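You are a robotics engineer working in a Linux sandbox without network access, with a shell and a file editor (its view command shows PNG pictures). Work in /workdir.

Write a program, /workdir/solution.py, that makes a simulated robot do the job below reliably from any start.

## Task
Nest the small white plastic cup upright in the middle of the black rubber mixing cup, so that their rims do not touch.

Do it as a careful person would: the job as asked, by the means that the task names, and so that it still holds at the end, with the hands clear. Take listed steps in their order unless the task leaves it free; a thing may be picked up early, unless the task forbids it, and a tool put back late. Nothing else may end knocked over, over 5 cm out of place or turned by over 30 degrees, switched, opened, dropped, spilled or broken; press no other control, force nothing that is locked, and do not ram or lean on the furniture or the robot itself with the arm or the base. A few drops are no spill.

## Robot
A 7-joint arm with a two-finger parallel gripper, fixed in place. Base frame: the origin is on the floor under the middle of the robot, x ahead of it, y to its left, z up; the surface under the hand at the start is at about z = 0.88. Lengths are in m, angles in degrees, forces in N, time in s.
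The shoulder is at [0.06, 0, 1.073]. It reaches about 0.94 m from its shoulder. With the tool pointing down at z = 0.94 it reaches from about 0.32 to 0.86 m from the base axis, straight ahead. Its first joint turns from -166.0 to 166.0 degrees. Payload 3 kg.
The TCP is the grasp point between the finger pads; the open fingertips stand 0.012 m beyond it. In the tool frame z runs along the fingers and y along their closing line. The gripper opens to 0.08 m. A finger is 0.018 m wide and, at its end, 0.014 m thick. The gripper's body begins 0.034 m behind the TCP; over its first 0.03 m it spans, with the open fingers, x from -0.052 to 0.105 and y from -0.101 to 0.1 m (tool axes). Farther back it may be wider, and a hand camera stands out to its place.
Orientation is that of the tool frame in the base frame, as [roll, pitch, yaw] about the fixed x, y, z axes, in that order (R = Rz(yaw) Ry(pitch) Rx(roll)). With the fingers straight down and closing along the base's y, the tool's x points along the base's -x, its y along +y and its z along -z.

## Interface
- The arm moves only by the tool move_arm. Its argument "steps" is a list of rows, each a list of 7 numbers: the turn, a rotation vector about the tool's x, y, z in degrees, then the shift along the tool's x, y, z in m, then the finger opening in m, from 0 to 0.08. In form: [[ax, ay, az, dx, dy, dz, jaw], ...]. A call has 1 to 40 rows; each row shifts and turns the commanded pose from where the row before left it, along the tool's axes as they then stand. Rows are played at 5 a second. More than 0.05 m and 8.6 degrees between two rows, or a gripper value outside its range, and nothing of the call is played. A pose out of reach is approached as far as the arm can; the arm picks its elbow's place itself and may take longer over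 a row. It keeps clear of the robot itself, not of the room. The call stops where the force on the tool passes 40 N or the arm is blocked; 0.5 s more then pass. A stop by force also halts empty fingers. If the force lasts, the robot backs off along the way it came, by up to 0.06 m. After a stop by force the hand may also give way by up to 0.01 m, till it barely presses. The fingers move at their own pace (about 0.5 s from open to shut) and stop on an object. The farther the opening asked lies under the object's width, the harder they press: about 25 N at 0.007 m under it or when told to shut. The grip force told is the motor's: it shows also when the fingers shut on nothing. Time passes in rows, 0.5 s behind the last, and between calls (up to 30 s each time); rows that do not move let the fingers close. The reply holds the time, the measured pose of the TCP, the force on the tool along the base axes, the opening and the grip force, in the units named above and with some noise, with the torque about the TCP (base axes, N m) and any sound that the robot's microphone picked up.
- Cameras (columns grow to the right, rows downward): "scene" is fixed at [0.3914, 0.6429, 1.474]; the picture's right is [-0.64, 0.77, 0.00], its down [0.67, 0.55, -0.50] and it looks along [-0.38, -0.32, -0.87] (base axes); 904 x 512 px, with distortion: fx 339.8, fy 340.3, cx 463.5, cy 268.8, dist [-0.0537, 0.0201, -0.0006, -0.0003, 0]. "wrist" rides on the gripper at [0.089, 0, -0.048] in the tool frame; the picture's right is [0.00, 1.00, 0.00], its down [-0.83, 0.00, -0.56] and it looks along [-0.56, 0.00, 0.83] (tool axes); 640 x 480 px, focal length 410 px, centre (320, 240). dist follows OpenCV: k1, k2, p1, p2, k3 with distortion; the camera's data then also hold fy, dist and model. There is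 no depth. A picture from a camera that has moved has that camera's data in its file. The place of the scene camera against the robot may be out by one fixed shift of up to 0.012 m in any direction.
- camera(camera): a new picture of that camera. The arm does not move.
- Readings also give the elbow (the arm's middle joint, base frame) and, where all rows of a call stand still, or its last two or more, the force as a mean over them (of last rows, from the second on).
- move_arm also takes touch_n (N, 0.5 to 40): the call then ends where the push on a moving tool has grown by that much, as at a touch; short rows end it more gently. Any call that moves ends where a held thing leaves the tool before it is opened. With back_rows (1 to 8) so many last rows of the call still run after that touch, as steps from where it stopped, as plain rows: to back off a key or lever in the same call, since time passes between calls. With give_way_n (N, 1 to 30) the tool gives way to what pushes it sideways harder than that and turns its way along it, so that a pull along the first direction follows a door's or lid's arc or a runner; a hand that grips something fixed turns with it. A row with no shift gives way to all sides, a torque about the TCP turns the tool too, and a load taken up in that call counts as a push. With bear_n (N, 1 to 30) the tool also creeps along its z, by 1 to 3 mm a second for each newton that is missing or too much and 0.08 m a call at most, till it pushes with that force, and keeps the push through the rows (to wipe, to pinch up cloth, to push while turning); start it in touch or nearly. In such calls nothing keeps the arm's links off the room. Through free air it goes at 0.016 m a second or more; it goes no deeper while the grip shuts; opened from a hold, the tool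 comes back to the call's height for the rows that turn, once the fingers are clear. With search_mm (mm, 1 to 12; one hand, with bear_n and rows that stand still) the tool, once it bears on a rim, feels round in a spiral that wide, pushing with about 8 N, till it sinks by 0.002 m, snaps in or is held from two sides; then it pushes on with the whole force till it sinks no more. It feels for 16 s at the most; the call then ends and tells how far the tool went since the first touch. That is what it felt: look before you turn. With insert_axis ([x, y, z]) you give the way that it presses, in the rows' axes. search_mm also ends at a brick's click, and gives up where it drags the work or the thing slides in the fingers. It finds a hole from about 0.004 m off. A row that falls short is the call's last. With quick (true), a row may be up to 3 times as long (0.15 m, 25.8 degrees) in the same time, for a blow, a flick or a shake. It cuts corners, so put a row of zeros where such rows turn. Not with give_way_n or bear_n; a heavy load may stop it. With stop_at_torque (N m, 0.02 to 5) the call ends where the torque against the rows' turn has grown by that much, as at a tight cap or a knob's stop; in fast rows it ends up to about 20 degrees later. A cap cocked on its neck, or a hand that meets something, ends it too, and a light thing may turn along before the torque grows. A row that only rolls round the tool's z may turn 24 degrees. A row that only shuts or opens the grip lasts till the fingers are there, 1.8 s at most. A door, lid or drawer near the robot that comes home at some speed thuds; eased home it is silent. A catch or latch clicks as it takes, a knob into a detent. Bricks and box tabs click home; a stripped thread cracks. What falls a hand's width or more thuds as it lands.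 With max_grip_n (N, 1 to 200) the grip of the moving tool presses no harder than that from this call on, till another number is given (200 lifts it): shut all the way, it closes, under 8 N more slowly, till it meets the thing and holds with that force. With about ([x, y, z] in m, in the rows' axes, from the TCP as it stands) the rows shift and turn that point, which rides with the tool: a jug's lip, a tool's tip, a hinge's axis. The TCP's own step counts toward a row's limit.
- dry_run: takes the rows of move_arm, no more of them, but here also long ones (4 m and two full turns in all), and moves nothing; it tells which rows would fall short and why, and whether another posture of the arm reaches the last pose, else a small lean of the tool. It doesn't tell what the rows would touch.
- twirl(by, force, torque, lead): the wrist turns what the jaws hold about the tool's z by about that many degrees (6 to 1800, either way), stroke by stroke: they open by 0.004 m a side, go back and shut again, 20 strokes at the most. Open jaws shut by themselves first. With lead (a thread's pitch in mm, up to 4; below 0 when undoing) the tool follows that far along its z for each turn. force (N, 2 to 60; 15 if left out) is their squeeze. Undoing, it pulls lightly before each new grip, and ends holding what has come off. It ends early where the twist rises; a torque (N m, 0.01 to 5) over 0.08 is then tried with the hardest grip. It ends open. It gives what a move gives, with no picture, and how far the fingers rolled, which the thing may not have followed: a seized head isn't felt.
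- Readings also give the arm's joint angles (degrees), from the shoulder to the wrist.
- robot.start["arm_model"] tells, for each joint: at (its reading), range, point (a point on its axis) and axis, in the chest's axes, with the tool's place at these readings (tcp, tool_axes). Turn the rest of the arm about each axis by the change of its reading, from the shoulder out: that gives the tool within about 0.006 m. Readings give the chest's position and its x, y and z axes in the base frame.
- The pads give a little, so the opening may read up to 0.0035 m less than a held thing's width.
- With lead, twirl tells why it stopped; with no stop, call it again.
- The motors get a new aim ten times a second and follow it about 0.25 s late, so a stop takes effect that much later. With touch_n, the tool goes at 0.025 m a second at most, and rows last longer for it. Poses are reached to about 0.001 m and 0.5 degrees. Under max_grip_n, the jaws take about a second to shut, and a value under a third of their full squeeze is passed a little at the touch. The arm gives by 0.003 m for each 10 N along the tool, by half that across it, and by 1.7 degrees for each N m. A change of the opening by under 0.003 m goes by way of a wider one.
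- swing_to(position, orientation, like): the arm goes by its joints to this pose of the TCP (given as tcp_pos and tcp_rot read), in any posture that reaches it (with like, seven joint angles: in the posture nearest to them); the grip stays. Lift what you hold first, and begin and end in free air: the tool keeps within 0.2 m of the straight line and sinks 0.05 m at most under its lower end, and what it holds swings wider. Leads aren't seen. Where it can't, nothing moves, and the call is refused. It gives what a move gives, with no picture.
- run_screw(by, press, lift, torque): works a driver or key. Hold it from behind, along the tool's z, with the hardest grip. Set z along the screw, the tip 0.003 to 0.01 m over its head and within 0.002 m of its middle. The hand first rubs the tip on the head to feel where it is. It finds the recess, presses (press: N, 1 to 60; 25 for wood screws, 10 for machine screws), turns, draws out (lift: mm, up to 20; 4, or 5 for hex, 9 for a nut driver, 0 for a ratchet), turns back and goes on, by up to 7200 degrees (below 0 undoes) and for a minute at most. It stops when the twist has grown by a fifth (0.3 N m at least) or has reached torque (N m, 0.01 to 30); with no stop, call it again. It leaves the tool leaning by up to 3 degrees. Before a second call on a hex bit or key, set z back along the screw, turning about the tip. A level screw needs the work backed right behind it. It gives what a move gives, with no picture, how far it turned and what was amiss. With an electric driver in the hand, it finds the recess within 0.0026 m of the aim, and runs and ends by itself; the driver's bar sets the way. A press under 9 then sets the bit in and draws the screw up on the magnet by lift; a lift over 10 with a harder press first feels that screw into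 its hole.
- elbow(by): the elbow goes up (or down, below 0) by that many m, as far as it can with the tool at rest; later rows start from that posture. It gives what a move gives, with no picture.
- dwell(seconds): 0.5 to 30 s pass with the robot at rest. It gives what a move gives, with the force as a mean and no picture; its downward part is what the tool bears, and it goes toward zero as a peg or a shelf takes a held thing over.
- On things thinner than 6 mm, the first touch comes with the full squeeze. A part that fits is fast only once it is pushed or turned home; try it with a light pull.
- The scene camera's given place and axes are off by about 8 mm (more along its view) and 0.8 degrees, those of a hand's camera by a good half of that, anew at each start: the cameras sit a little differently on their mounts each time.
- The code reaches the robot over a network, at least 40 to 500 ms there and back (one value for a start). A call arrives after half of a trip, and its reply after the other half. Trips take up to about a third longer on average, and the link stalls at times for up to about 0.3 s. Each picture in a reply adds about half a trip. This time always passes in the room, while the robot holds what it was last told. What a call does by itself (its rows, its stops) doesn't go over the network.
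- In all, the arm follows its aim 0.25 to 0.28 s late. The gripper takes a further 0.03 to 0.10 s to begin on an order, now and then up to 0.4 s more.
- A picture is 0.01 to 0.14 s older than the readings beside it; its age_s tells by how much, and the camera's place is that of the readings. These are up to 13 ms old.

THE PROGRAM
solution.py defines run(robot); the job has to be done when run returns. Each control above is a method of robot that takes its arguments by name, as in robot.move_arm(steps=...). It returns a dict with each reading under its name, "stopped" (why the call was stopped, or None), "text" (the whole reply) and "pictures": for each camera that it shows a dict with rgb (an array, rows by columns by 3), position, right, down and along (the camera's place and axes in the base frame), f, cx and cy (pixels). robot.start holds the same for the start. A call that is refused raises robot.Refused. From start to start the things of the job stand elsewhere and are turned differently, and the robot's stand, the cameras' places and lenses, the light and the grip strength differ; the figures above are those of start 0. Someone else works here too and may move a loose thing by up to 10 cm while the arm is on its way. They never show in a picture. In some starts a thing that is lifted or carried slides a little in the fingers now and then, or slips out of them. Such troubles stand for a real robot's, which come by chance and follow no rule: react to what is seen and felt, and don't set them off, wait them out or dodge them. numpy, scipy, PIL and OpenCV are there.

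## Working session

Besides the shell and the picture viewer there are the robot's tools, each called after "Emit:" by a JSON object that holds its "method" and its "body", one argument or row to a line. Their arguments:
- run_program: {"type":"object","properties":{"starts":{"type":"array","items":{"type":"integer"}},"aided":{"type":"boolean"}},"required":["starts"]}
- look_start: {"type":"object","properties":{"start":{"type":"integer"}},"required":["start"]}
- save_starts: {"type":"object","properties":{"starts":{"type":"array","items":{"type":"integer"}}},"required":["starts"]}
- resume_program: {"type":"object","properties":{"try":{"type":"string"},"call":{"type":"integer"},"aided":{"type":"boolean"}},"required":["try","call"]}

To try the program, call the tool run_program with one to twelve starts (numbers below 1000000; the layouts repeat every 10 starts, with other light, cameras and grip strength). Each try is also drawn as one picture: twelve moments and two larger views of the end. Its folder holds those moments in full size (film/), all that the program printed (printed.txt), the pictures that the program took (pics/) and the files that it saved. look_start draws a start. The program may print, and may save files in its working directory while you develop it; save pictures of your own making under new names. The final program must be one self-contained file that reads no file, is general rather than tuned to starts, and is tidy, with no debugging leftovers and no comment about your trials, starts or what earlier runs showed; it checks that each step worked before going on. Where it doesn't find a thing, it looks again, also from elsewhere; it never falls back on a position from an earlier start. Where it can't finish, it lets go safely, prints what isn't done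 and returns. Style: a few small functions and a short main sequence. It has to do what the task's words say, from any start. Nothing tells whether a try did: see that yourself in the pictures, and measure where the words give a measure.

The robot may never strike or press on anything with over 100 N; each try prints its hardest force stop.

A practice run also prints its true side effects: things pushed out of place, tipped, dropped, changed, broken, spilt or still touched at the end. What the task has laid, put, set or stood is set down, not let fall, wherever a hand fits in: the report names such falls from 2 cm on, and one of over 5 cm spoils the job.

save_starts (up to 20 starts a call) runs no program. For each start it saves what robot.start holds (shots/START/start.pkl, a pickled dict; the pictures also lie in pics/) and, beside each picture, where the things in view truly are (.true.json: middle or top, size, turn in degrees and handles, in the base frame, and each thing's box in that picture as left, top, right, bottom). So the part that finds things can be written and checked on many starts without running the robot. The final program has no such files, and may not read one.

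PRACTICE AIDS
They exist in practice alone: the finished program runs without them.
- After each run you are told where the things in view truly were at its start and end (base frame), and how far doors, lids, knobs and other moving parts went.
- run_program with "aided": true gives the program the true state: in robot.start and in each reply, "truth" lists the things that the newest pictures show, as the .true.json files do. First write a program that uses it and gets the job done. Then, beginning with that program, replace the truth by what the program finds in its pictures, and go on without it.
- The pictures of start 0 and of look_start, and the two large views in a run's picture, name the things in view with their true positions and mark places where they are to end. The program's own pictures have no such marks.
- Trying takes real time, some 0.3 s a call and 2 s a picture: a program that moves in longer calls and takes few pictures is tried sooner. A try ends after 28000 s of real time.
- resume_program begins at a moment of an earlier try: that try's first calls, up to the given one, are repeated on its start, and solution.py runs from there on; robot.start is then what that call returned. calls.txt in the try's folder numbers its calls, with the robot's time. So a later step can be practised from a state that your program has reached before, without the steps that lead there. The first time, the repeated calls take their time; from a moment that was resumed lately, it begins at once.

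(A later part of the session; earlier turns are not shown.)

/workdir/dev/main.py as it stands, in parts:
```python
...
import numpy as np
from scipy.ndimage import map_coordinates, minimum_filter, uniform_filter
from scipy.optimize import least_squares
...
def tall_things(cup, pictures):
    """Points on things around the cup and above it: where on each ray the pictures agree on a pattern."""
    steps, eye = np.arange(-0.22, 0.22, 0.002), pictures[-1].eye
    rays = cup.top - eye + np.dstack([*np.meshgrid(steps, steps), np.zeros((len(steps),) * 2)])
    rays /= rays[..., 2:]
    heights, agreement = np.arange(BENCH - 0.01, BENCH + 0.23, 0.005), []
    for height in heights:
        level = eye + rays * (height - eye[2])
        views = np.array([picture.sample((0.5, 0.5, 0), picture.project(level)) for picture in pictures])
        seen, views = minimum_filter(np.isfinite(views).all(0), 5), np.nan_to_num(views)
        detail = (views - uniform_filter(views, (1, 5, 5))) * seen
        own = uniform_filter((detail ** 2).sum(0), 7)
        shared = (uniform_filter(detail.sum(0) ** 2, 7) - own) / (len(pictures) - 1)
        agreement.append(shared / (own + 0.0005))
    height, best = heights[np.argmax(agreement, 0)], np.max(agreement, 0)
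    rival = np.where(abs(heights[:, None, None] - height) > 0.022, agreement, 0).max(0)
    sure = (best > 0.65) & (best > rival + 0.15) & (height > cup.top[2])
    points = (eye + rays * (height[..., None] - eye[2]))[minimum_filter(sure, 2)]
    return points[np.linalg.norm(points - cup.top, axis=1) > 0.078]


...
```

View /tmp/a.png

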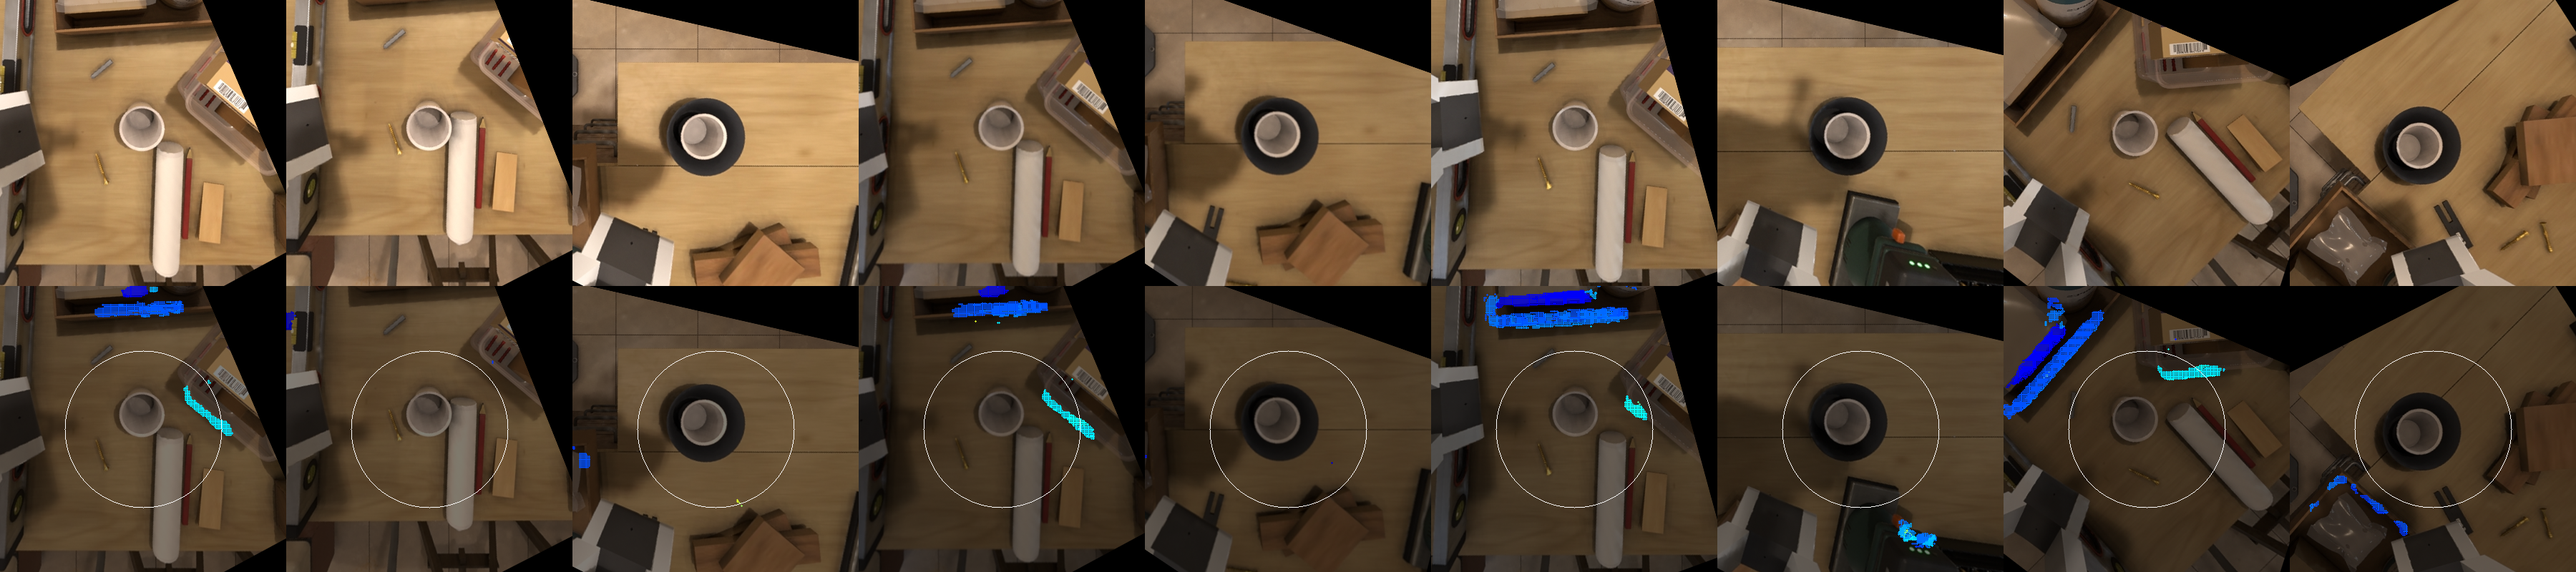

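```bash
cd /workdir && cp dev/main.py dev/main_v1.py && python - <<'E'
s=open('dev/main.py').read()
s=s.replace("seen, views = minimum_filter(np.isfinite(views).all(0), 5), np.nan_to_num(views)","seen, views = minimum_filter(np.isfinite(views), (1, 5, 5)), np.nan_to_num(views)")
s=s.replace('''        shared = (uniform_filter(detail.sum(0) ** 2, 7) - own) / (len(pictures) - 1)
        agreement.append(shared / (own + 0.0005))
''','''        shared = uniform_filter(detail.sum(0) ** 2, 7) - own
        agreement.append(np.where(seen.all(0), 0.5, 0.8) * shared / (own + 0.0005) * (seen.sum(0) > 1))
''')
s=s.replace("np.where(seen.all(0), 0.5, 0.8)","np.where(maximum_filter(seen.all(0), 7), 0.5, 0.8)").replace("import map_coordinates, minimum_filter","import map_coordinates, maximum_filter, minimum_filter")
open('dev/main.py','w').write(s)
E
python dev/t_map2.py runs/014_*
```

```text
(no output)
```

View /tmp/a.png

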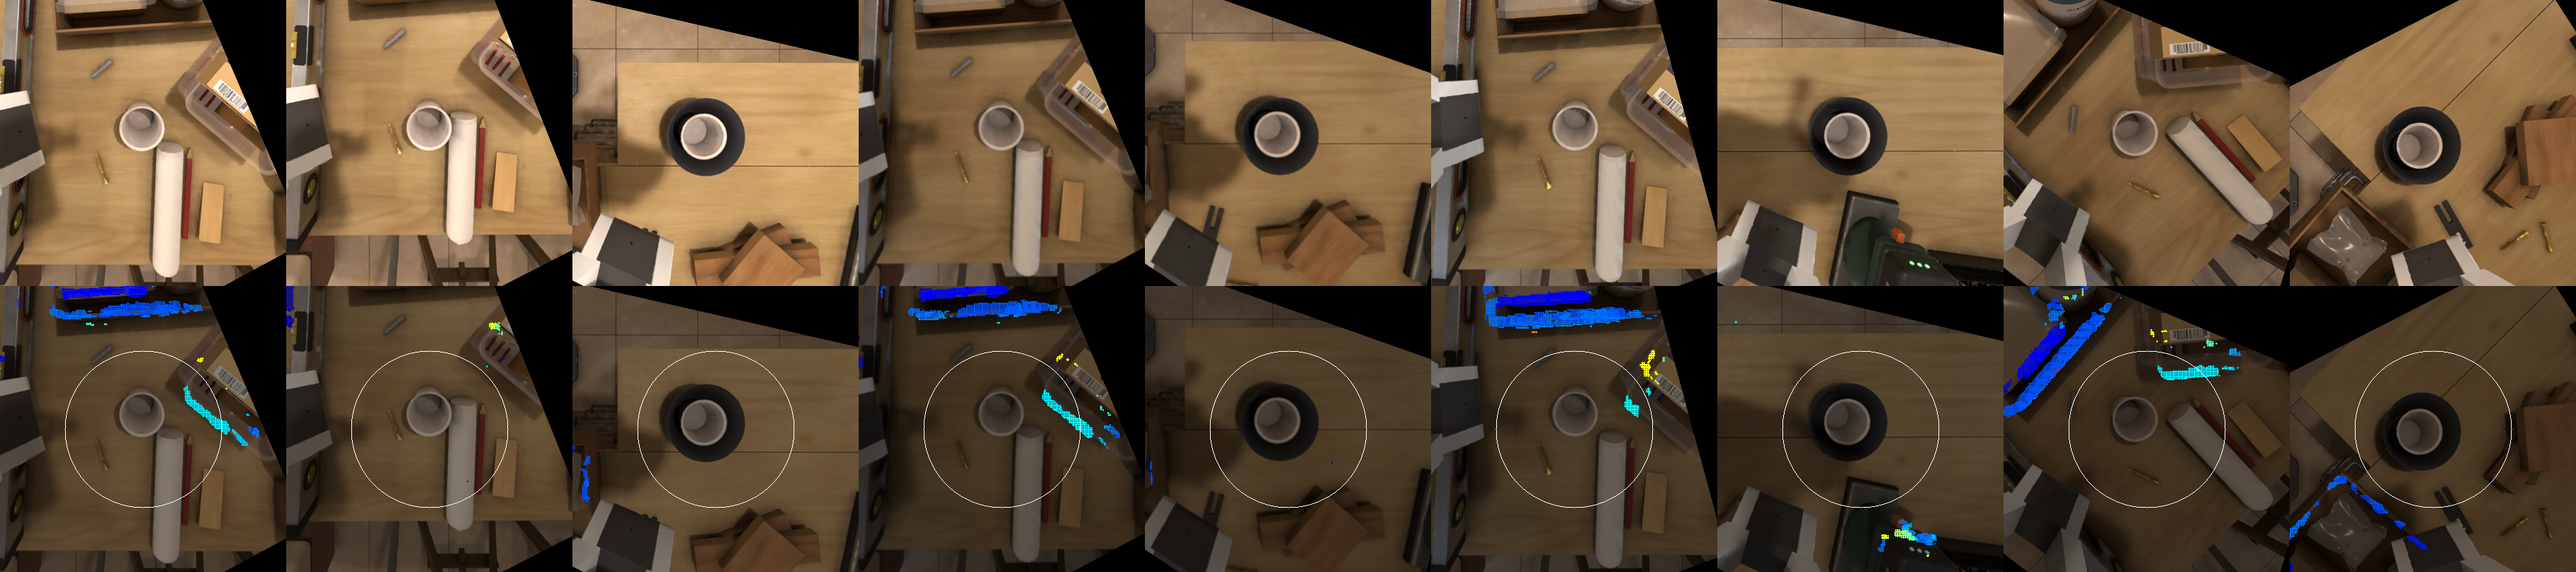

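```bash
cd /workdir && cat dev/main.py dev/shim.py > solution.py
```

```text
(no output)
```

Emit:
{"method": "run_program", "body": {
  "starts": [1,4,5,7,11,15,18,19],
  "aided": true
}}

```text
start 1: the program ran to its end; ended at 210 s after 102 calls; force stops 0; side effects: none; picture: runs/015_start1/film.png
truly, at the start (base frame, m): plastic cup middle [0.18, 0.686, 0.914], turned -5.0 degrees; rubber mixing cup middle [0.791, 0.189, 0.92], turned -124.0 degrees; lid middle [0.342, 0.44, 1.08], turned -90.0 degrees; cover cap bag middle [0.202, 0.389, 0.974]; hand wipe tub middle [0.342, 0.44, 0.982], turned -90.0 degrees; shelf pin bag middle [0.325, 0.292, 0.901]; fittings carton middle [0.265, 0.37, 0.929], turned -94.0 degrees; hinge pack middle [0.197, 0.375, 0.921], turned -94.0 degrees; plastic packer middle [0.49, 0.41, 0.883], turned -75.0 degrees; wall plug box middle [0.42, 0.646, 1.026], turned -140.0 degrees
truly, at the end (base frame, m): plastic cup middle [0.791, 0.19, 0.918], turned -69.0 degrees; rubber mixing cup middle [0.791, 0.189, 0.92], turned -124.0 degrees; sander switch middle [0.934, 0.334, 0.985], slid to 0.0 (shut 0.0, open 0.014); sander battery middle [0.927, 0.401, 1.023], turned -78.0 degrees; board offcut middle [0.69, 0.41, 0.925], turned -50.0 degrees; sander battery release key middle [0.914, 0.462, 1.023], turned to -0.0 degrees (shut 0.0, open 12.0); board offcut middle [0.69, 0.41, 0.907], turned -6.0 degrees; board offcut middle [0.69, 0.41, 0.889], turned -22.0 degrees; orbital sander middle [0.923, 0.42, 0.939], turned -78.0 degrees
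truly, parts that move: sander battery release key turns from 0 (shut) to 12 (open) degrees: -0 at the start, -0 to -0 on the way, -0 at the end; sander switch slides from 0 (shut) to 14 (open) mm: 0 at the start, 0 to 0 on the way, 0 at the end; drill driver chuck turns from 0 (shut) to 360 (open) degrees: -0 at the start, -0 to -0 on the way, -0 at the end
Trouble: the white cup is not where it was, or something is in the way.
Done: the cups are nested, 1.1 mm off centre.

start 4: the program ran to its end; ended at 137 s after 67 calls; force stops 0; side effects: none; picture: runs/015_start4/film.png
truly, at the start (base frame, m): plastic cup middle [0.233, 0.697, 0.914], turned 173.0 degrees; rubber mixing cup middle [0.664, 0.127, 0.92], turned -91.0 degrees; lid middle [0.342, 0.44, 1.08], turned -90.0 degrees; shelf pin bag middle [0.325, 0.292, 0.901]; hand wipe tub middle [0.342, 0.44, 0.982], turned -90.0 degrees; cover cap bag middle [0.202, 0.389, 0.974]; fittings carton middle [0.265, 0.37, 0.929], turned -94.0 degrees; hinge pack middle [0.197, 0.375, 0.921], turned -94.0 degrees; plastic packer middle [0.49, 0.41, 0.883], turned -75.0 degrees
truly, at the end (base frame, m): plastic cup middle [0.664, 0.13, 0.918], turned 94.0 degrees; rubber mixing cup middle [0.664, 0.127, 0.92], turned -91.0 degrees; lid middle [0.342, 0.44, 1.08], turned -90.0 degrees; board offcut middle [0.69, 0.41, 0.925], turned -50.0 degrees; board offcut middle [0.69, 0.41, 0.907], turned -6.0 degrees
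truly, parts that move: sander battery release key turns from 0 (shut) to 12 (open) degrees: -0 at the start, -0 to -0 on the way, -0 at the end; sander switch slides from 0 (shut) to 14 (open) mm: 0 at the start, 0 to 0 on the way, 0 at the end
Done: the cups are nested, 2.5 mm off centre.

start 5: the program ran to its end; ended at 137 s after 68 calls; force stops 0; side effects: none; picture: runs/015_start5/film.png
truly, at the start (base frame, m): plastic cup middle [0.168, 0.759, 0.914], turned -82.0 degrees; rubber mixing cup middle [0.636, 0.245, 0.92], turned 54.0 degrees; cover cap bag middle [0.202, 0.439, 0.974]; hinge pack middle [0.197, 0.425, 0.921], turned -94.0 degrees; lid middle [0.342, 0.49, 1.08], turned -90.0 degrees; fittings carton middle [0.265, 0.42, 0.929], turned -94.0 degrees; spirit level middle [0.045, 0.67, 0.914], turned -87.0 degrees; hand wipe tub middle [0.342, 0.49, 0.982], turned -90.0 degrees; shelf pin bag middle [0.325, 0.342, 0.901]; wall plug middle [0.19, 0.66, 0.885], turned -40.0 degrees
truly, at the end (base frame, m): plastic cup middle [0.638, 0.247, 0.918], turned 44.0 degrees; rubber mixing cup middle [0.636, 0.245, 0.92], turned 54.0 degrees; lid middle [0.342, 0.49, 1.08], turned -90.0 degrees; board offcut middle [0.69, 0.46, 0.925], turned -50.0 degrees; board offcut middle [0.69, 0.46, 0.907], turned -6.0 degrees; plastic packer middle [0.49, 0.46, 0.883], turned -75.0 degrees; hand wipe tub middle [0.342, 0.49, 0.982], turned -90.0 degrees; shelf pin bag middle [0.325, 0.342, 0.901]; board offcut middle [0.69, 0.46, 0.889], turned -22.0 degrees
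truly, parts that move: sander switch slides from 0 (shut) to 14 (open) mm: 0 at the start, 0 to 0 on the way, 0 at the end
Done: the cups are nested, 2.4 mm off centre.

start 7: the program ran to its end; ended at 130 s after 66 calls; force stops 0; side effects: none; picture: runs/015_start7/film.png
truly, at the start (base frame, m): plastic cup middle [0.158, 0.704, 0.914], turned -161.0 degrees; rubber mixing cup middle [0.756, 0.113, 0.92], turned -86.0 degrees; lid middle [0.292, 0.44, 1.08], turned -90.0 degrees; shelf pin bag middle [0.275, 0.292, 0.901]; hand wipe tub middle [0.292, 0.44, 0.982], turned -90.0 degrees; cover cap bag middle [0.152, 0.389, 0.974]
truly, at the end (base frame, m): plastic cup middle [0.757, 0.114, 0.918], turned -114.0 degrees; rubber mixing cup middle [0.756, 0.113, 0.92], turned -86.0 degrees; sander battery middle [0.877, 0.401, 1.023], turned -78.0 degrees; board offcut middle [0.64, 0.41, 0.925], turned -50.0 degrees; sander battery release key middle [0.864, 0.462, 1.023], turned to -0.0 degrees (shut 0.0, open 12.0); board offcut middle [0.64, 0.41, 0.907], turned -6.0 degrees
truly, parts that move: sander switch slides from 0 (shut) to 14 (open) mm: 0 at the start, 0 to 0 on the way, 0 at the end; sander battery release key turns from 0 (shut) to 12 (open) degrees: -0 at the start, -0 to -0 on the way, -0 at the end
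Done: the cups are nested, 1.3 mm off centre.

start 11: the program ran to its end; ended at 211 s after 103 calls; force stops 0; side effects: none; picture: runs/015_start11/film.png
truly, at the start (base frame, m): plastic cup middle [0.18, 0.686, 0.914], turned -5.0 degrees; rubber mixing cup middle [0.791, 0.189, 0.92], turned -124.0 degrees; lid middle [0.342, 0.44, 1.08], turned -90.0 degrees; shelf pin bag middle [0.325, 0.292, 0.901]; cover cap bag middle [0.202, 0.389, 0.974]; hand wipe tub middle [0.342, 0.44, 0.982], turned -90.0 degrees; fittings carton middle [0.265, 0.37, 0.929], turned -94.0 degrees; hinge pack middle [0.197, 0.375, 0.921], turned -94.0 degrees
truly, at the end (base frame, m): plastic cup middle [0.791, 0.188, 0.918], turned -48.0 degrees; rubber mixing cup middle [0.791, 0.189, 0.92], turned -124.0 degrees; sander switch middle [0.934, 0.334, 0.985], slid to 0.0 (shut 0.0, open 0.014); sander battery middle [0.927, 0.401, 1.023], turned -78.0 degrees; board offcut middle [0.69, 0.41, 0.925], turned -50.0 degrees; sander battery release key middle [0.914, 0.462, 1.023], turned to -0.0 degrees (shut 0.0, open 12.0); board offcut middle [0.69, 0.41, 0.907], turned -6.0 degrees; board offcut middle [0.69, 0.41, 0.889], turned -22.0 degrees; orbital sander middle [0.923, 0.42, 0.939], turned -78.0 degrees
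truly, parts that move: sander battery release key turns from 0 (shut) to 12 (open) degrees: -0 at the start, -0 to -0 on the way, -0 at the end; sander switch slides from 0 (shut) to 14 (open) mm: 0 at the start, 0 to 0 on the way, 0 at the end; drill driver chuck turns from 0 (shut) to 360 (open) degrees: -0 at the start, -0 to -0 on the way, -0 at the end
Trouble: the white cup is not where it was, or something is in the way.
Done: the cups are nested, 1.4 mm off centre.

start 15: the program ran to its end; ended at 371 s after 175 calls; force stops 0; side effects: none; picture: runs/015_start15/film.png
truly, at the start (base frame, m): plastic cup middle [0.168, 0.759, 0.914], turned -82.0 degrees; rubber mixing cup middle [0.636, 0.245, 0.92], turned 54.0 degrees; lid middle [0.342, 0.49, 1.08], turned -90.0 degrees; cover cap bag middle [0.202, 0.439, 0.974]; hand wipe tub middle [0.342, 0.49, 0.982], turned -90.0 degrees; fittings carton middle [0.265, 0.42, 0.929], turned -94.0 degrees; hinge pack middle [0.197, 0.425, 0.921], turned -94.0 degrees; shelf pin bag middle [0.325, 0.342, 0.901]; wall plug box middle [0.42, 0.696, 1.026], turned -140.0 degrees; plastic packer middle [0.49, 0.46, 0.883], turned -75.0 degrees
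truly, at the end (base frame, m): plastic cup middle [0.635, 0.245, 0.918], turned 76.0 degrees; rubber mixing cup middle [0.636, 0.245, 0.92], turned 54.0 degrees; lid middle [0.342, 0.49, 1.08], turned -90.0 degrees; board offcut middle [0.69, 0.46, 0.925], turned -50.0 degrees; board offcut middle [0.69, 0.46, 0.907], turned -6.0 degrees; plastic packer middle [0.49, 0.46, 0.883], turned -75.0 degrees; shelf pin bag middle [0.325, 0.342, 0.901]; board offcut middle [0.69, 0.46, 0.889], turned -22.0 degrees
truly, parts that move: sander switch slides from 0 (shut) to 14 (open) mm: 0 at the start, 0 to 0 on the way, 0 at the end; sander battery release key turns from 0 (shut) to 12 (open) degrees: -0 at the start, -0 to -0 on the way, -0 at the end; drill driver chuck turns from 0 (shut) to 360 (open) degrees: -0 at the start, -0 to -0 on the way, -0 at the end
Trouble: the white cup is not where it was, or something is in the way.
Trouble: could not get into the black cup.
Done: the cups are nested, 1.1 mm off centre.

start 18: the program ran to its end; ended at 211 s after 102 calls; force stops 0; side effects: none; picture: runs/015_start18/film.png
truly, at the start (base frame, m): plastic cup middle [0.201, 0.741, 0.914], turned -79.0 degrees; rubber mixing cup middle [0.82, 0.244, 0.92], turned -131.0 degrees; lid middle [0.292, 0.49, 1.08], turned -90.0 degrees; cover cap bag middle [0.152, 0.439, 0.974]; hinge pack middle [0.147, 0.425, 0.921], turned -94.0 degrees; hand wipe tub middle [0.292, 0.49, 0.982], turned -90.0 degrees; fittings carton middle [0.215, 0.42, 0.929], turned -94.0 degrees; spirit level middle [-0.005, 0.67, 0.914], turned -87.0 degrees; wall plug middle [0.14, 0.66, 0.885], turned -40.0 degrees; shelf pin bag middle [0.275, 0.342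, 0.901]
truly, at the end (base frame, m): plastic cup middle [0.82, 0.242, 0.918], turned 152.0 degrees; rubber mixing cup middle [0.82, 0.244, 0.92], turned -131.0 degrees; sander switch middle [0.884, 0.384, 0.985], slid to 0.0 (shut 0.0, open 0.014); sander battery middle [0.877, 0.451, 1.023], turned -78.0 degrees; sander battery release key middle [0.864, 0.512, 1.023], turned to -0.0 degrees (shut 0.0, open 12.0); board offcut middle [0.64, 0.46, 0.925], turned -50.0 degrees; orbital sander middle [0.873, 0.47, 0.939], turned -78.0 degrees; board offcut middle [0.64, 0.46, 0.907], turned -6.0 degrees; board offcut middle [0.64, 0.46, 0.889], turned -22.0 degrees
truly, parts that move: sander battery release key turns from 0 (shut) to 12 (open) degrees: -0 at the start, -0 to -0 on the way, -0 at the end; sander switch slides from 0 (shut) to 14 (open) mm: 0 at the start, 0 to 0 on the way, 0 at the end
Trouble: the white cup is not where it was, or something is in the way.
Done: the cups are nested, 2.1 mm off centre.

start 19: the program ran to its end; ended at 129 s after 67 calls; force stops 0; side effects: none; picture: runs/015_start19/film.png
truly, at the start (base frame, m): plastic cup middle [0.666, 0.308, 0.914], turned 119.0 degrees; rubber mixing cup middle [0.547, -0.206, 0.92], turned -110.0 degrees; lid middle [0.553, 0.069, 1.08], turned -135.0 degrees; shelf pin bag middle [0.437, -0.024, 0.901]; hand wipe tub middle [0.553, 0.069, 0.982], turned -135.0 degrees; plastic packer middle [0.636, -0.057, 0.883], turned -120.0 degrees
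truly, at the end (base frame, m): plastic cup middle [0.547, -0.205, 0.918], turned -66.0 degrees; rubber mixing cup middle [0.547, -0.206, 0.92], turned -110.0 degrees; lid middle [0.553, 0.069, 1.08], turned -135.0 degrees; hand wipe tub middle [0.553, 0.069, 0.982], turned -135.0 degrees; shelf pin bag middle [0.437, -0.024, 0.901]; plastic packer middle [0.636, -0.057, 0.883], turned -120.0 degrees; cover cap bag middle [0.418, 0.132, 0.974]; fittings carton middle [0.449, 0.074, 0.929], turned -139.0 degrees; board offcut middle [0.778, -0.198, 0.925], turned -95.0 degrees; board offcut middle [0.778, -0.198, 0.907], turned -51.0 degrees; hinge pack middle [0.404, 0.125, 0.921], turned -139.0 degrees
Done: the cups are nested, 0.7 mm off centre.
```

```bash
cd /workdir; cat dev/main.py
```

```text
"""Nest the white plastic cup upright in the middle of the black rubber mixing cup.

Fingers around the white cup would not fit into the black one, so it is held from inside:
the shut fingers dip into it and spread. Both cups are measured by their rims.
"""
from dataclasses import dataclass, field, replace
from itertools import product

import cv2
import numpy as np
from scipy.ndimage import map_coordinates, maximum_filter, minimum_filter, uniform_filter
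from scipy.optimize import least_squares
from scipy.spatial.transform import Rotation as Rot

UP = np.array([0, 0, 1.0])
SHOULDER = np.array([0.06, 0, 1.073])
CAMERA = np.array([0.089, 0, -0.048])  # the wrist camera in the tool frame
FINGERTIP = 0.012    # beyond the TCP
BENCH = 0.88
TRAVEL = 1.18        # TCP height at which a held cup clears the things on the bench
DIP = 0.014          # how far the fingertips go into the cup
JAW_STEP = 0.0031    # the smallest change of opening that the gripper makes directly
CENTRED = 0.003      # distance between the rims' middles that counts as done

# Weights of log(R, G, B) under which a cup exceeds its background by 1 or more.
PALE, DARK, BRIGHT = (-4, 0, 4), (-1.8, 0, 0.8), (2, 0, 0)


class Mishap(Exception):
    """A step did not work."""


@dataclass
class Cup:
    name: str
    rim: float       # radii and height; rim and height are refined by measuring
    foot: float
    height: float
    colour: tuple
    tone: tuple      # range of its log(R)
    base: float = BENCH
    top: np.ndarray = None         # middle of the rim, once seen
    neighbours: np.ndarray = None  # points on tall things around it
    blocked: list = field(default_factory=list)  # spins at which the hand met something


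# ---- Geometry

def ring(count):
    angles = np.linspace(0, 2 * np.pi, count, endpoint=False)
    return np.c_[np.cos(angles), np.sin(angles), np.zeros(count)]


def polar(place):
    x, y, _ = place - SHOULDER
    return np.hypot(x, y), np.degrees(np.arctan2(y, x))


def outward(place):
    return (place - SHOULDER) * (1, 1, 0) / polar(place)[0]


def heading(bearing):
    """Axes that point outward, to the right and down."""
    return Rot.from_euler('ZX', [bearing, 180], degrees=True)


def attitude(place, spin, pitch=0, lean=0):
    """Tool down, leaning outward; spin 90, 180, 270 puts its camera right, inward, left."""
    return heading(polar(place)[1]) * Rot.from_euler('YZY', [lean, spin, pitch], degrees=True)


def stretch(position, rotation):
    """Distance from shoulder to wrist; the arm is straight at 0.719."""
    axis = rotation.apply(UP)
    offset = outward(position) - axis * (outward(position) @ axis)
    return np.linalg.norm(position - 0.207 * axis - 0.088 * offset / np.linalg.norm(offset) - SHOULDER)


def within_reach(position, rotation, limit=0.70):
    while stretch(position, rotation) > limit:
        position = position - 0.002 * outward(position)
    return position


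def path(start, goal, step):
    """Turns and shifts in tool axes that go round the base from one pose to another."""
    ends = []
    for position, rotation in (start, goal):
        radius, bearing = polar(position)
        lean, roll, spin = (heading(bearing).inv() * rotation).as_euler('YXZ', degrees=True)
        ends.append([radius, bearing, position[2], lean, roll, (spin + 45) % 360 - 45])
    for count in range(2, 1000):
        way = np.linspace(*ends, count)
        axes = Rot.concatenate([heading(bearing) for bearing in way[:, 1]])
        positions = SHOULDER * (1, 1, 0) + axes.apply(way[:, [0, 1, 2]] * (1, 0, -1))
        rotations = axes * Rot.from_euler('YXZ', way[:, 3:], degrees=True)
        turns = (rotations[:-1].inv() * rotations[1:]).as_rotvec(degrees=True)
        shifts = rotations[:-1].inv().apply(np.diff(positions, axis=0))
        if np.linalg.norm(turns, axis=1).max() < 8.3 and np.linalg.norm(shifts, axis=1).max() < step:
            return np.c_[turns, shifts].tolist()


def viewpoint(target, rotation, distance, angle=30):
    """TCP position from which the wrist camera sees the target, that many degrees off the tool's axis."""
    sight = Rot.from_euler('y', -angle, degrees=True).apply(UP)
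    return within_reach(target - rotation.apply(CAMERA + sight * distance), rotation)


def grip_point(top, rotation):
    """TCP position that has the fingertips inside a cup whose rim is there."""
    return top - UP * DIP - rotation.apply(UP) * FINGERTIP


# ---- The robot

class Arm:
    def __init__(self, robot):
        self.robot, self.state = robot, robot.start
        self.jaw = 0.0
        self.mount = np.zeros(6)  # the wrist camera's shift and turn from its stated place
        self.origin = None        # while a cup is held: the pose at which it was taken

    @property
    def pose(self):
        return np.array(self.state['tcp_pos']), Rot.from_euler('xyz', self.state['tcp_rot'], degrees=True)

    def move(self, position, rotation, step=0.04, **guard):
        """Move, and tell whether the tool got there."""
        rows = [row + [self.jaw] for row in path(self.pose, (position, rotation), step) + [[0] * 6] * 2]
        for first in range(0, len(rows), 40):
            self.state = self.robot.move_arm(steps=rows[first:first + 40], **guard)
            if self.state['stopped']:
                return False
        return np.linalg.norm(self.pose[0] - position) < 0.008

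    def go(self, position, rotation, step=0.04, **guard):
        if not self.move(within_reach(position, rotation, 0.708), rotation, step, **guard):
            raise Mishap(f"the hand did not get to {position.round(3)}: {self.state['stopped']}")
        if self.origin:
            self.spread()

    def rise(self):
        """Straight up out of a cup, then to the travelling height."""
        for height, step in ((BENCH + 0.15, 0.012), (TRAVEL, 0.025)):
            position, rotation = self.pose
            if position[2] < height - 0.01:
                self.go(within_reach(np.r_[position[:2], height], rotation, 0.708 - step / 3), rotation, step)

    def set_jaw(self, *openings):
        self.jaw = float(openings[-1])
        self.state = self.robot.move_arm(steps=[[0] * 6 + [float(opening)] for opening in openings])

    def spread(self):
        """Open the fingers until they press lightly on the cup's wall."""
        while self.jaw - self.state['gripper_width'] < 0.002:
            if self.jaw > 0.04:
                self.origin = None
                raise Mishap('there is no cup on the fingers')
            self.set_jaw(self.jaw + JAW_STEP)

    def release(self):
        self.set_jaw(*np.arange(self.jaw - JAW_STEP, JAW_STEP, -JAW_STEP), 0)
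        self.origin = None

    def look(self, camera='wrist'):
        data = self.robot.camera(camera=camera)['pictures'][camera]
        if camera == 'scene':
            return Picture(data, np.zeros(6))
        position, rotation = self.pose
        picture = Picture(data, self.mount)
        own = position + rotation.apply(np.r_[ring(8) * (0.015, 0.028, 0) + UP * 0.018, ring(8) * (0.02, 0.055, 0) - UP * 0.015])
        if self.origin:
            top = position + rotation.apply(UP) * FINGERTIP + UP * DIP
            own = np.r_[own, top + ring(24) * 0.043, top + ring(24) * 0.033 - UP * 0.075]
        picture.hide(own)
        return picture


# ---- Seeing

class Picture:
    def __init__(self, data, mount):
        self.data, self.mount, self.eye = data, mount, np.array(data['position'])
        self.log = np.log(cv2.GaussianBlur(data['rgb'].astype(np.float32), (0, 0), 0.9) + 8)

    def project(self, points, mount=None):
        data, mount = self.data, self.mount if mount is None else mount
        axes = np.array([data['right'], data['down'], data['along']])
        local = ((points - self.eye) @ axes.T - mount[:3]) @ Rot.from_rotvec(mount[3:]).as_matrix().T
        flat = local[..., :2] / np.maximum(local[..., 2:], 0.001)
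        square = np.minimum((flat ** 2).sum(-1, keepdims=True), 3)
        k1, k2 = data.get('dist', (0, 0))[:2]
        return flat * (1 + k1 * square + k2 * square ** 2) * data['f'] + (data['cx'], data['cy'])

    def hide(self, points):
        cv2.fillConvexPoly(self.log, cv2.convexHull(self.project(points).astype(np.int32)), [np.nan] * 3)

    def sample(self, colour, pixels):
        """Weighted colour at these pixels; NaN where nothing is seen."""
        return map_coordinates(self.log @ np.float32(colour), [pixels[..., 1], pixels[..., 0]], order=1, cval=np.nan)


def rim_shows(cup, picture, top, spokes):
    """In which directions the rim, and not the foot, makes the cup's outline."""
    normals = spokes - UP * (cup.rim - cup.foot) / cup.height
    return ((picture.eye - top - spokes * cup.rim) * normals).sum(-1) < 0


def spot(cup, picture, near=SHOULDER, within=1.0, least=0.5):
    """The place of the rim at which the cup's outline fits the picture best, or None."""
    steps = np.arange(-within, within, 0.004)
    x, y = np.meshgrid(near[0] + steps, near[1] + steps)
    tops = np.c_[x.ravel(), y.ravel(), np.full(x.size, cup.base + cup.height)]
    framed = (abs(picture.project(tops) / picture.log.shape[1::-1] - 0.5) < 0.55).all(1)
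    reachable = abs(np.linalg.norm((tops - SHOULDER)[:, :2], axis=1) - 0.63) < 0.32
    tops, spokes = tops[framed & reachable, None], ring(24)
    outline = np.where(rim_shows(cup, picture, tops, spokes)[..., None],
                       spokes * cup.rim, spokes * cup.foot - UP * cup.height)
    inside, outside = (picture.project(tops + outline * (scale, scale, 1)) for scale in (0.82, 1.2))
    inner = picture.sample(cup.colour, inside)
    count = np.maximum(np.isfinite(inner).sum(1), 1)
    inner = np.minimum(inner, (np.nansum(inner, 1) / count)[:, None])
    contrast = np.clip(inner - picture.sample(cup.colour, outside), -1, 1)
    tone = np.nansum(picture.sample((1, 0, 0), inside), 1) / count
    score = np.nansum(contrast, 1) / np.maximum(np.isfinite(contrast).sum(1), 14)
    score *= (tone > cup.tone[0]) & (tone < cup.tone[1])
    if score.max(initial=0) < least:
        return None
    alike = (score > score.max() - 0.01) & (np.linalg.norm(tops[:, 0] - tops[score.argmax()], axis=1) < 0.02)
    return tops[alike, 0].mean(0)


def rim_edges(cup, picture, values, reach):
    """Pixels of the rim's outer edge within reach of where it is expected, with their directions."""
    spokes = ring(90)
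    circle = picture.project(values[:3] + spokes * values[3], values[4:])
    normals = (np.roll(circle, 1, 0) - np.roll(circle, -1, 0))[:, ::-1] * (1, -1)
    normals /= np.linalg.norm(normals, axis=1, keepdims=True)
    offsets = np.arange(-reach - 1.5, reach + 1.6, 0.25)
    profile = picture.sample(cup.colour, circle[:, None] + normals[:, None] * offsets[:, None])
    fall = profile[:, :-12] - profile[:, 12:]
    shows = rim_shows(cup, picture, values[:3], spokes) & np.isfinite(fall).all(1)
    found = shows & (fall.max(1) > 0.25)
    pixels = circle[found] + normals[found] * offsets[fall[found].argmax(1) + 6, None]
    return spokes[found], pixels, normals[found], shows.sum()


def fit_rim(cup, pictures, top, spread):
    """Fit the rim's middle and radius and the camera's mount, each as free as spread says.

    Returns these ten values and the share of the rim that agrees with them in the worst picture.
    """
    prior = values = np.r_[top, cup.rim, pictures[0].mount]

    def misses(v):
        return [((picture.project(v[:3] + spokes * v[3], v[4:]) - pixels) * normals).sum(1)
                for picture, (spokes, pixels, normals, _) in zip(pictures, edges)]

    def residuals(steps):
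        miss = np.concatenate(misses(prior + steps * spread))
        return np.r_[np.sign(miss) * np.sqrt(np.log1p((6 * miss / reach) ** 2)) * reach / 6, steps]

    for reach in (20, 10, 5, 4):
        edges = [rim_edges(cup, picture, values, reach) for picture in pictures]
        values = prior + least_squares(residuals, (values - prior) / spread).x * spread
    return values, min((abs(miss) < 2).sum() / max(edge[3], 15) for miss, edge in zip(misses(values), edges))


def tall_things(cup, pictures):
    """Points on things around the cup and above it: where on each ray the pictures agree on a pattern."""
    steps, eye = np.arange(-0.22, 0.22, 0.002), pictures[-1].eye
    rays = cup.top - eye + np.dstack([*np.meshgrid(steps, steps), np.zeros((len(steps),) * 2)])
    rays /= rays[..., 2:]
    heights, agreement = np.arange(BENCH - 0.01, BENCH + 0.23, 0.005), []
    for height in heights:
        level = eye + rays * (height - eye[2])
        views = np.array([picture.sample((0.5, 0.5, 0), picture.project(level)) for picture in pictures])
        seen, views = minimum_filter(np.isfinite(views), (1, 5, 5)), np.nan_to_num(views)
        detail = (views - uniform_filter(views, (1, 5, 5))) * seen
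        own = uniform_filter((detail ** 2).sum(0), 7)
        shared = uniform_filter(detail.sum(0) ** 2, 7) - own
        agreement.append(np.where(maximum_filter(seen.all(0), 7), 0.5, 0.8) * shared / (own + 0.0005) * (seen.sum(0) > 1))
    height, best = heights[np.argmax(agreement, 0)], np.max(agreement, 0)
    rival = np.where(abs(heights[:, None, None] - height) > 0.022, agreement, 0).max(0)
    sure = (best > 0.65) & (best > rival + 0.15) & (height > cup.top[2])
    points = (eye + rays * (height[..., None] - eye[2]))[minimum_filter(sure, 2)]
    return points[np.linalg.norm(points - cup.top, axis=1) > 0.078]


def survey(arm, cup):
    """Measure a cup and its surroundings from two sides, which also calibrates the camera.

    Returns the pictures, or None if they do not all show the cup in one place.
    """
    pictures = []
    for spin, (distance, pitch, back) in product((90, 270), ((0.29, 23, 0), (0.38, 24, 0.06), (0.38, 15, 0))):
        rotation = attitude(cup.top, spin, pitch, lean=12)
        arm.go(viewpoint(cup.top, rotation, distance) - back * outward(cup.top), rotation)
        pictures.append(arm.look())
        top = spot(cup, pictures[-1], cup.top, 0.15, least=0.65)
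        if top is None:
            return None
        cup.top = top
    values, share = fit_rim(cup, pictures, cup.top, np.r_[0.02, 0.02, 0.002, 0.001, [0.005] * 3, [0.008] * 3])
    if share < 0.6 or abs(values[3] - cup.rim) > 0.004 or abs(values[2] - cup.top[2]) > 0.01:
        return None
    cup.top, cup.height, cup.rim, arm.mount[:] = values[:3], values[2] - cup.base, values[3], values[4:]
    cup.neighbours = np.r_[tall_things(cup, pictures[:3]), tall_things(cup, pictures[3:])]
    return pictures


def search(arm, cup):
    """Pictures to look for a cup in: where it was last, then the whole bench from several places."""
    places = [SHOULDER + heading(bearing).apply([0.68, 0, 0.12]) for bearing in (80, 50, 20, -10, -40)]
    if cup.top is None:
        yield arm.look('scene')
    for place in places if cup.top is None else [cup.top] + places:
        rotation = attitude(place, 270, pitch=20, lean=12)
        arm.go(viewpoint(place, rotation, 0.4), rotation)
        yield arm.look()
        yield arm.look('scene')


def locate(arm, cup):
    for picture in search(arm, cup):
        top = spot(cup, picture)
        if top is not None:
            cup.top = top
            pictures = survey(arm, cup)
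            if pictures:
                return pictures
    raise Mishap(f'found no upright {cup.name}')


def measure(cup, pictures, near, within, least=0.5):
    """The middle of the rim as the calibrated wrist camera shows it, or None."""
    top = spot(cup, pictures[0], near, within, least)
    return None if top is None else fit_rim(cup, pictures, top, np.r_[0.02, 0.02, [1e-6] * 8])[0][:3]


def stayed(arm, cup):
    """Look whether the cup is still in its place, and note the new one if it is seen elsewhere."""
    top = measure(cup, [arm.look()], cup.top, 0.15)
    if top is not None and np.linalg.norm(top - cup.top) < 0.007:
        return True
    cup.top = cup.top if top is None else top
    return False


def seated(small, big):
    """The small cup as it is to stand in the big one."""
    base = big.base + 0.004
    return replace(small, colour=BRIGHT, base=base, top=np.r_[big.top[:2], base + small.height],
                   neighbours=big.neighbours, blocked=big.blocked)


def look_inside(arm, small, big):
    """Measure the big cup; return the small one if it stands in there."""
    pictures = locate(arm, big)
    nested = seated(small, big)
    nested.top = measure(nested, pictures, big.top, 0.025, least=0.7)
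    return None if nested.top is None else nested


# ---- Handling

def best_hold(cup, pitch):
    """Cost, spin and rotation of the hold that reaches the cup and keeps farthest from its neighbours."""
    options = []
    for spin, lean in product(range(0, 271, 15), (0, 4, 8, 12, 16)):
        rotation = attitude(cup.top, spin, pitch, lean)
        position = grip_point(cup.top, rotation)
        x, y, z = ((cup.neighbours - position) @ rotation.as_matrix()).T
        gaps = np.max([abs(y) - 0.102, -0.052 - x, x - 0.11, z + 0.034], axis=0)
        gap = np.sort(np.r_[gaps, [0.04] * 9])[8]
        cost = 20 * (0.04 - gap) + 200 * max(0.012 - gap, 0) + 0.1 * lean + 0.001 * (270 - spin)
        cost += 3 * sum(abs(spin - other) < 40 for other in cup.blocked)
        cost += 2000 * max(stretch(position + UP * 0.06, rotation) - 0.708, 0)
        options.append((cost, spin, rotation))
    return min(options, key=lambda option: option[0])


def come_down(arm, cup, spin, goal, rotation, heights):
    """Feel down toward the goal, looking at each height; tell whether the cup has stayed."""
    for height in heights:
        if not arm.move(within_reach(goal + UP * height, rotation, 0.708), rotation, 0.005, touch_n=3):
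            cup.blocked.append(spin)
            return False
        if not stayed(arm, cup):
            return False
    return True


def pick_up(arm, cup, pitch, watched):
    """Dip the fingers into the cup and spread them, provided that the watched cup stays put."""
    _, spin, rotation = best_hold(cup, pitch)
    goal = grip_point(cup.top, rotation)
    arm.go(within_reach(np.r_[goal[:2], TRAVEL], rotation), rotation)
    if not come_down(arm, watched, spin, goal, rotation, (0.05, 0.026)):
        raise Mishap(f'the {watched.name} is not where it was, or something is in the way')
    if not arm.move(goal, rotation, 0.004, touch_n=3):
        cup.blocked.append(spin)
        raise Mishap(f'the fingers did not get into the {cup.name}')
    arm.set_jaw(*np.arange(0.004, 0.025, 0.004))
    arm.spread()
    arm.origin = arm.pose


def set_down(arm, goal, rotation):
    """Lower the held cup until it stands, let go and take the hand away."""
    arm.go(goal + UP * 0.012, rotation, 0.004, touch_n=3)
    if arm.move(goal - UP * 0.012, rotation, 0.0015, touch_n=2):
        raise Mishap('the cup met nothing to stand on')
    arm.release()
    arm.rise()


def put_in(arm, small, big, pitch):
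    """Carry the held cup to the big one, following that if it is moved, and stand it in the middle."""
    for _ in range(4):
        seat = seated(small, big)
        _, spin, rotation = best_hold(seat, pitch)
        goal = grip_point(seat.top, rotation)
        arm.rise()
        arm.go(viewpoint(big.top, rotation, 0.33, angle=14), rotation, 0.03)
        if stayed(arm, big) and come_down(arm, big, spin, goal, rotation, (0.11, 0.085, 0.065)):
            return set_down(arm, goal, rotation)
    raise Mishap(f'could not get into the {big.name}')


def nest(arm, small, big):
    locate(arm, small)
    pitch = min((-10, -16, 0), key=lambda pitch: 0.03 * abs(pitch + 10) + sum(
        best_hold(cup, pitch)[0] for cup in (small, seated(small, big))))
    pick_up(arm, small, pitch, small)
    put_in(arm, small, big, pitch)


def centre(arm, nested, big):
    pitch = min((-10, -16, 0), key=lambda pitch: 0.03 * abs(pitch + 10) + best_hold(nested, pitch)[0])
    pick_up(arm, nested, pitch, big)
    position, rotation = arm.pose
    set_down(arm, grip_point(seated(nested, big).top, rotation), rotation)


def free_hand(arm):
    """Put a held cup back where it was taken, shut the fingers and rise."""
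    if arm.origin:
        position, rotation = arm.origin
        arm.rise()
        arm.go(within_reach(np.r_[position[:2], TRAVEL], rotation), rotation, 0.03)
        arm.go(position + UP * 0.07, rotation, 0.005, touch_n=3)
        set_down(arm, position, rotation)
    arm.release()
    arm.rise()


def run(robot):
    arm = Arm(robot)
    small = Cup('white cup', rim=0.037, foot=0.026, height=0.066, colour=PALE, tone=(4.1, 6))
    big = Cup('black cup', rim=0.061, foot=0.039, height=0.079, colour=DARK, tone=(0, 4.45))
    for tries_left in range(7, -1, -1):
        try:
            free_hand(arm)
            nested = look_inside(arm, small, big)
            offset = np.linalg.norm((nested.top - big.top)[:2]) if nested else np.inf
            if offset < CENTRED:
                return print(f'Done: the cups are nested, {offset * 1000:.1f} mm off centre.')
            if tries_left and nested:
                centre(arm, nested, big)
            elif tries_left:
                nest(arm, small, big)
        except Mishap as mishap:
            print(f'Trouble: {mishap}.')
    print('Not done: the white cup does not stand in the middle of the black one.')
```

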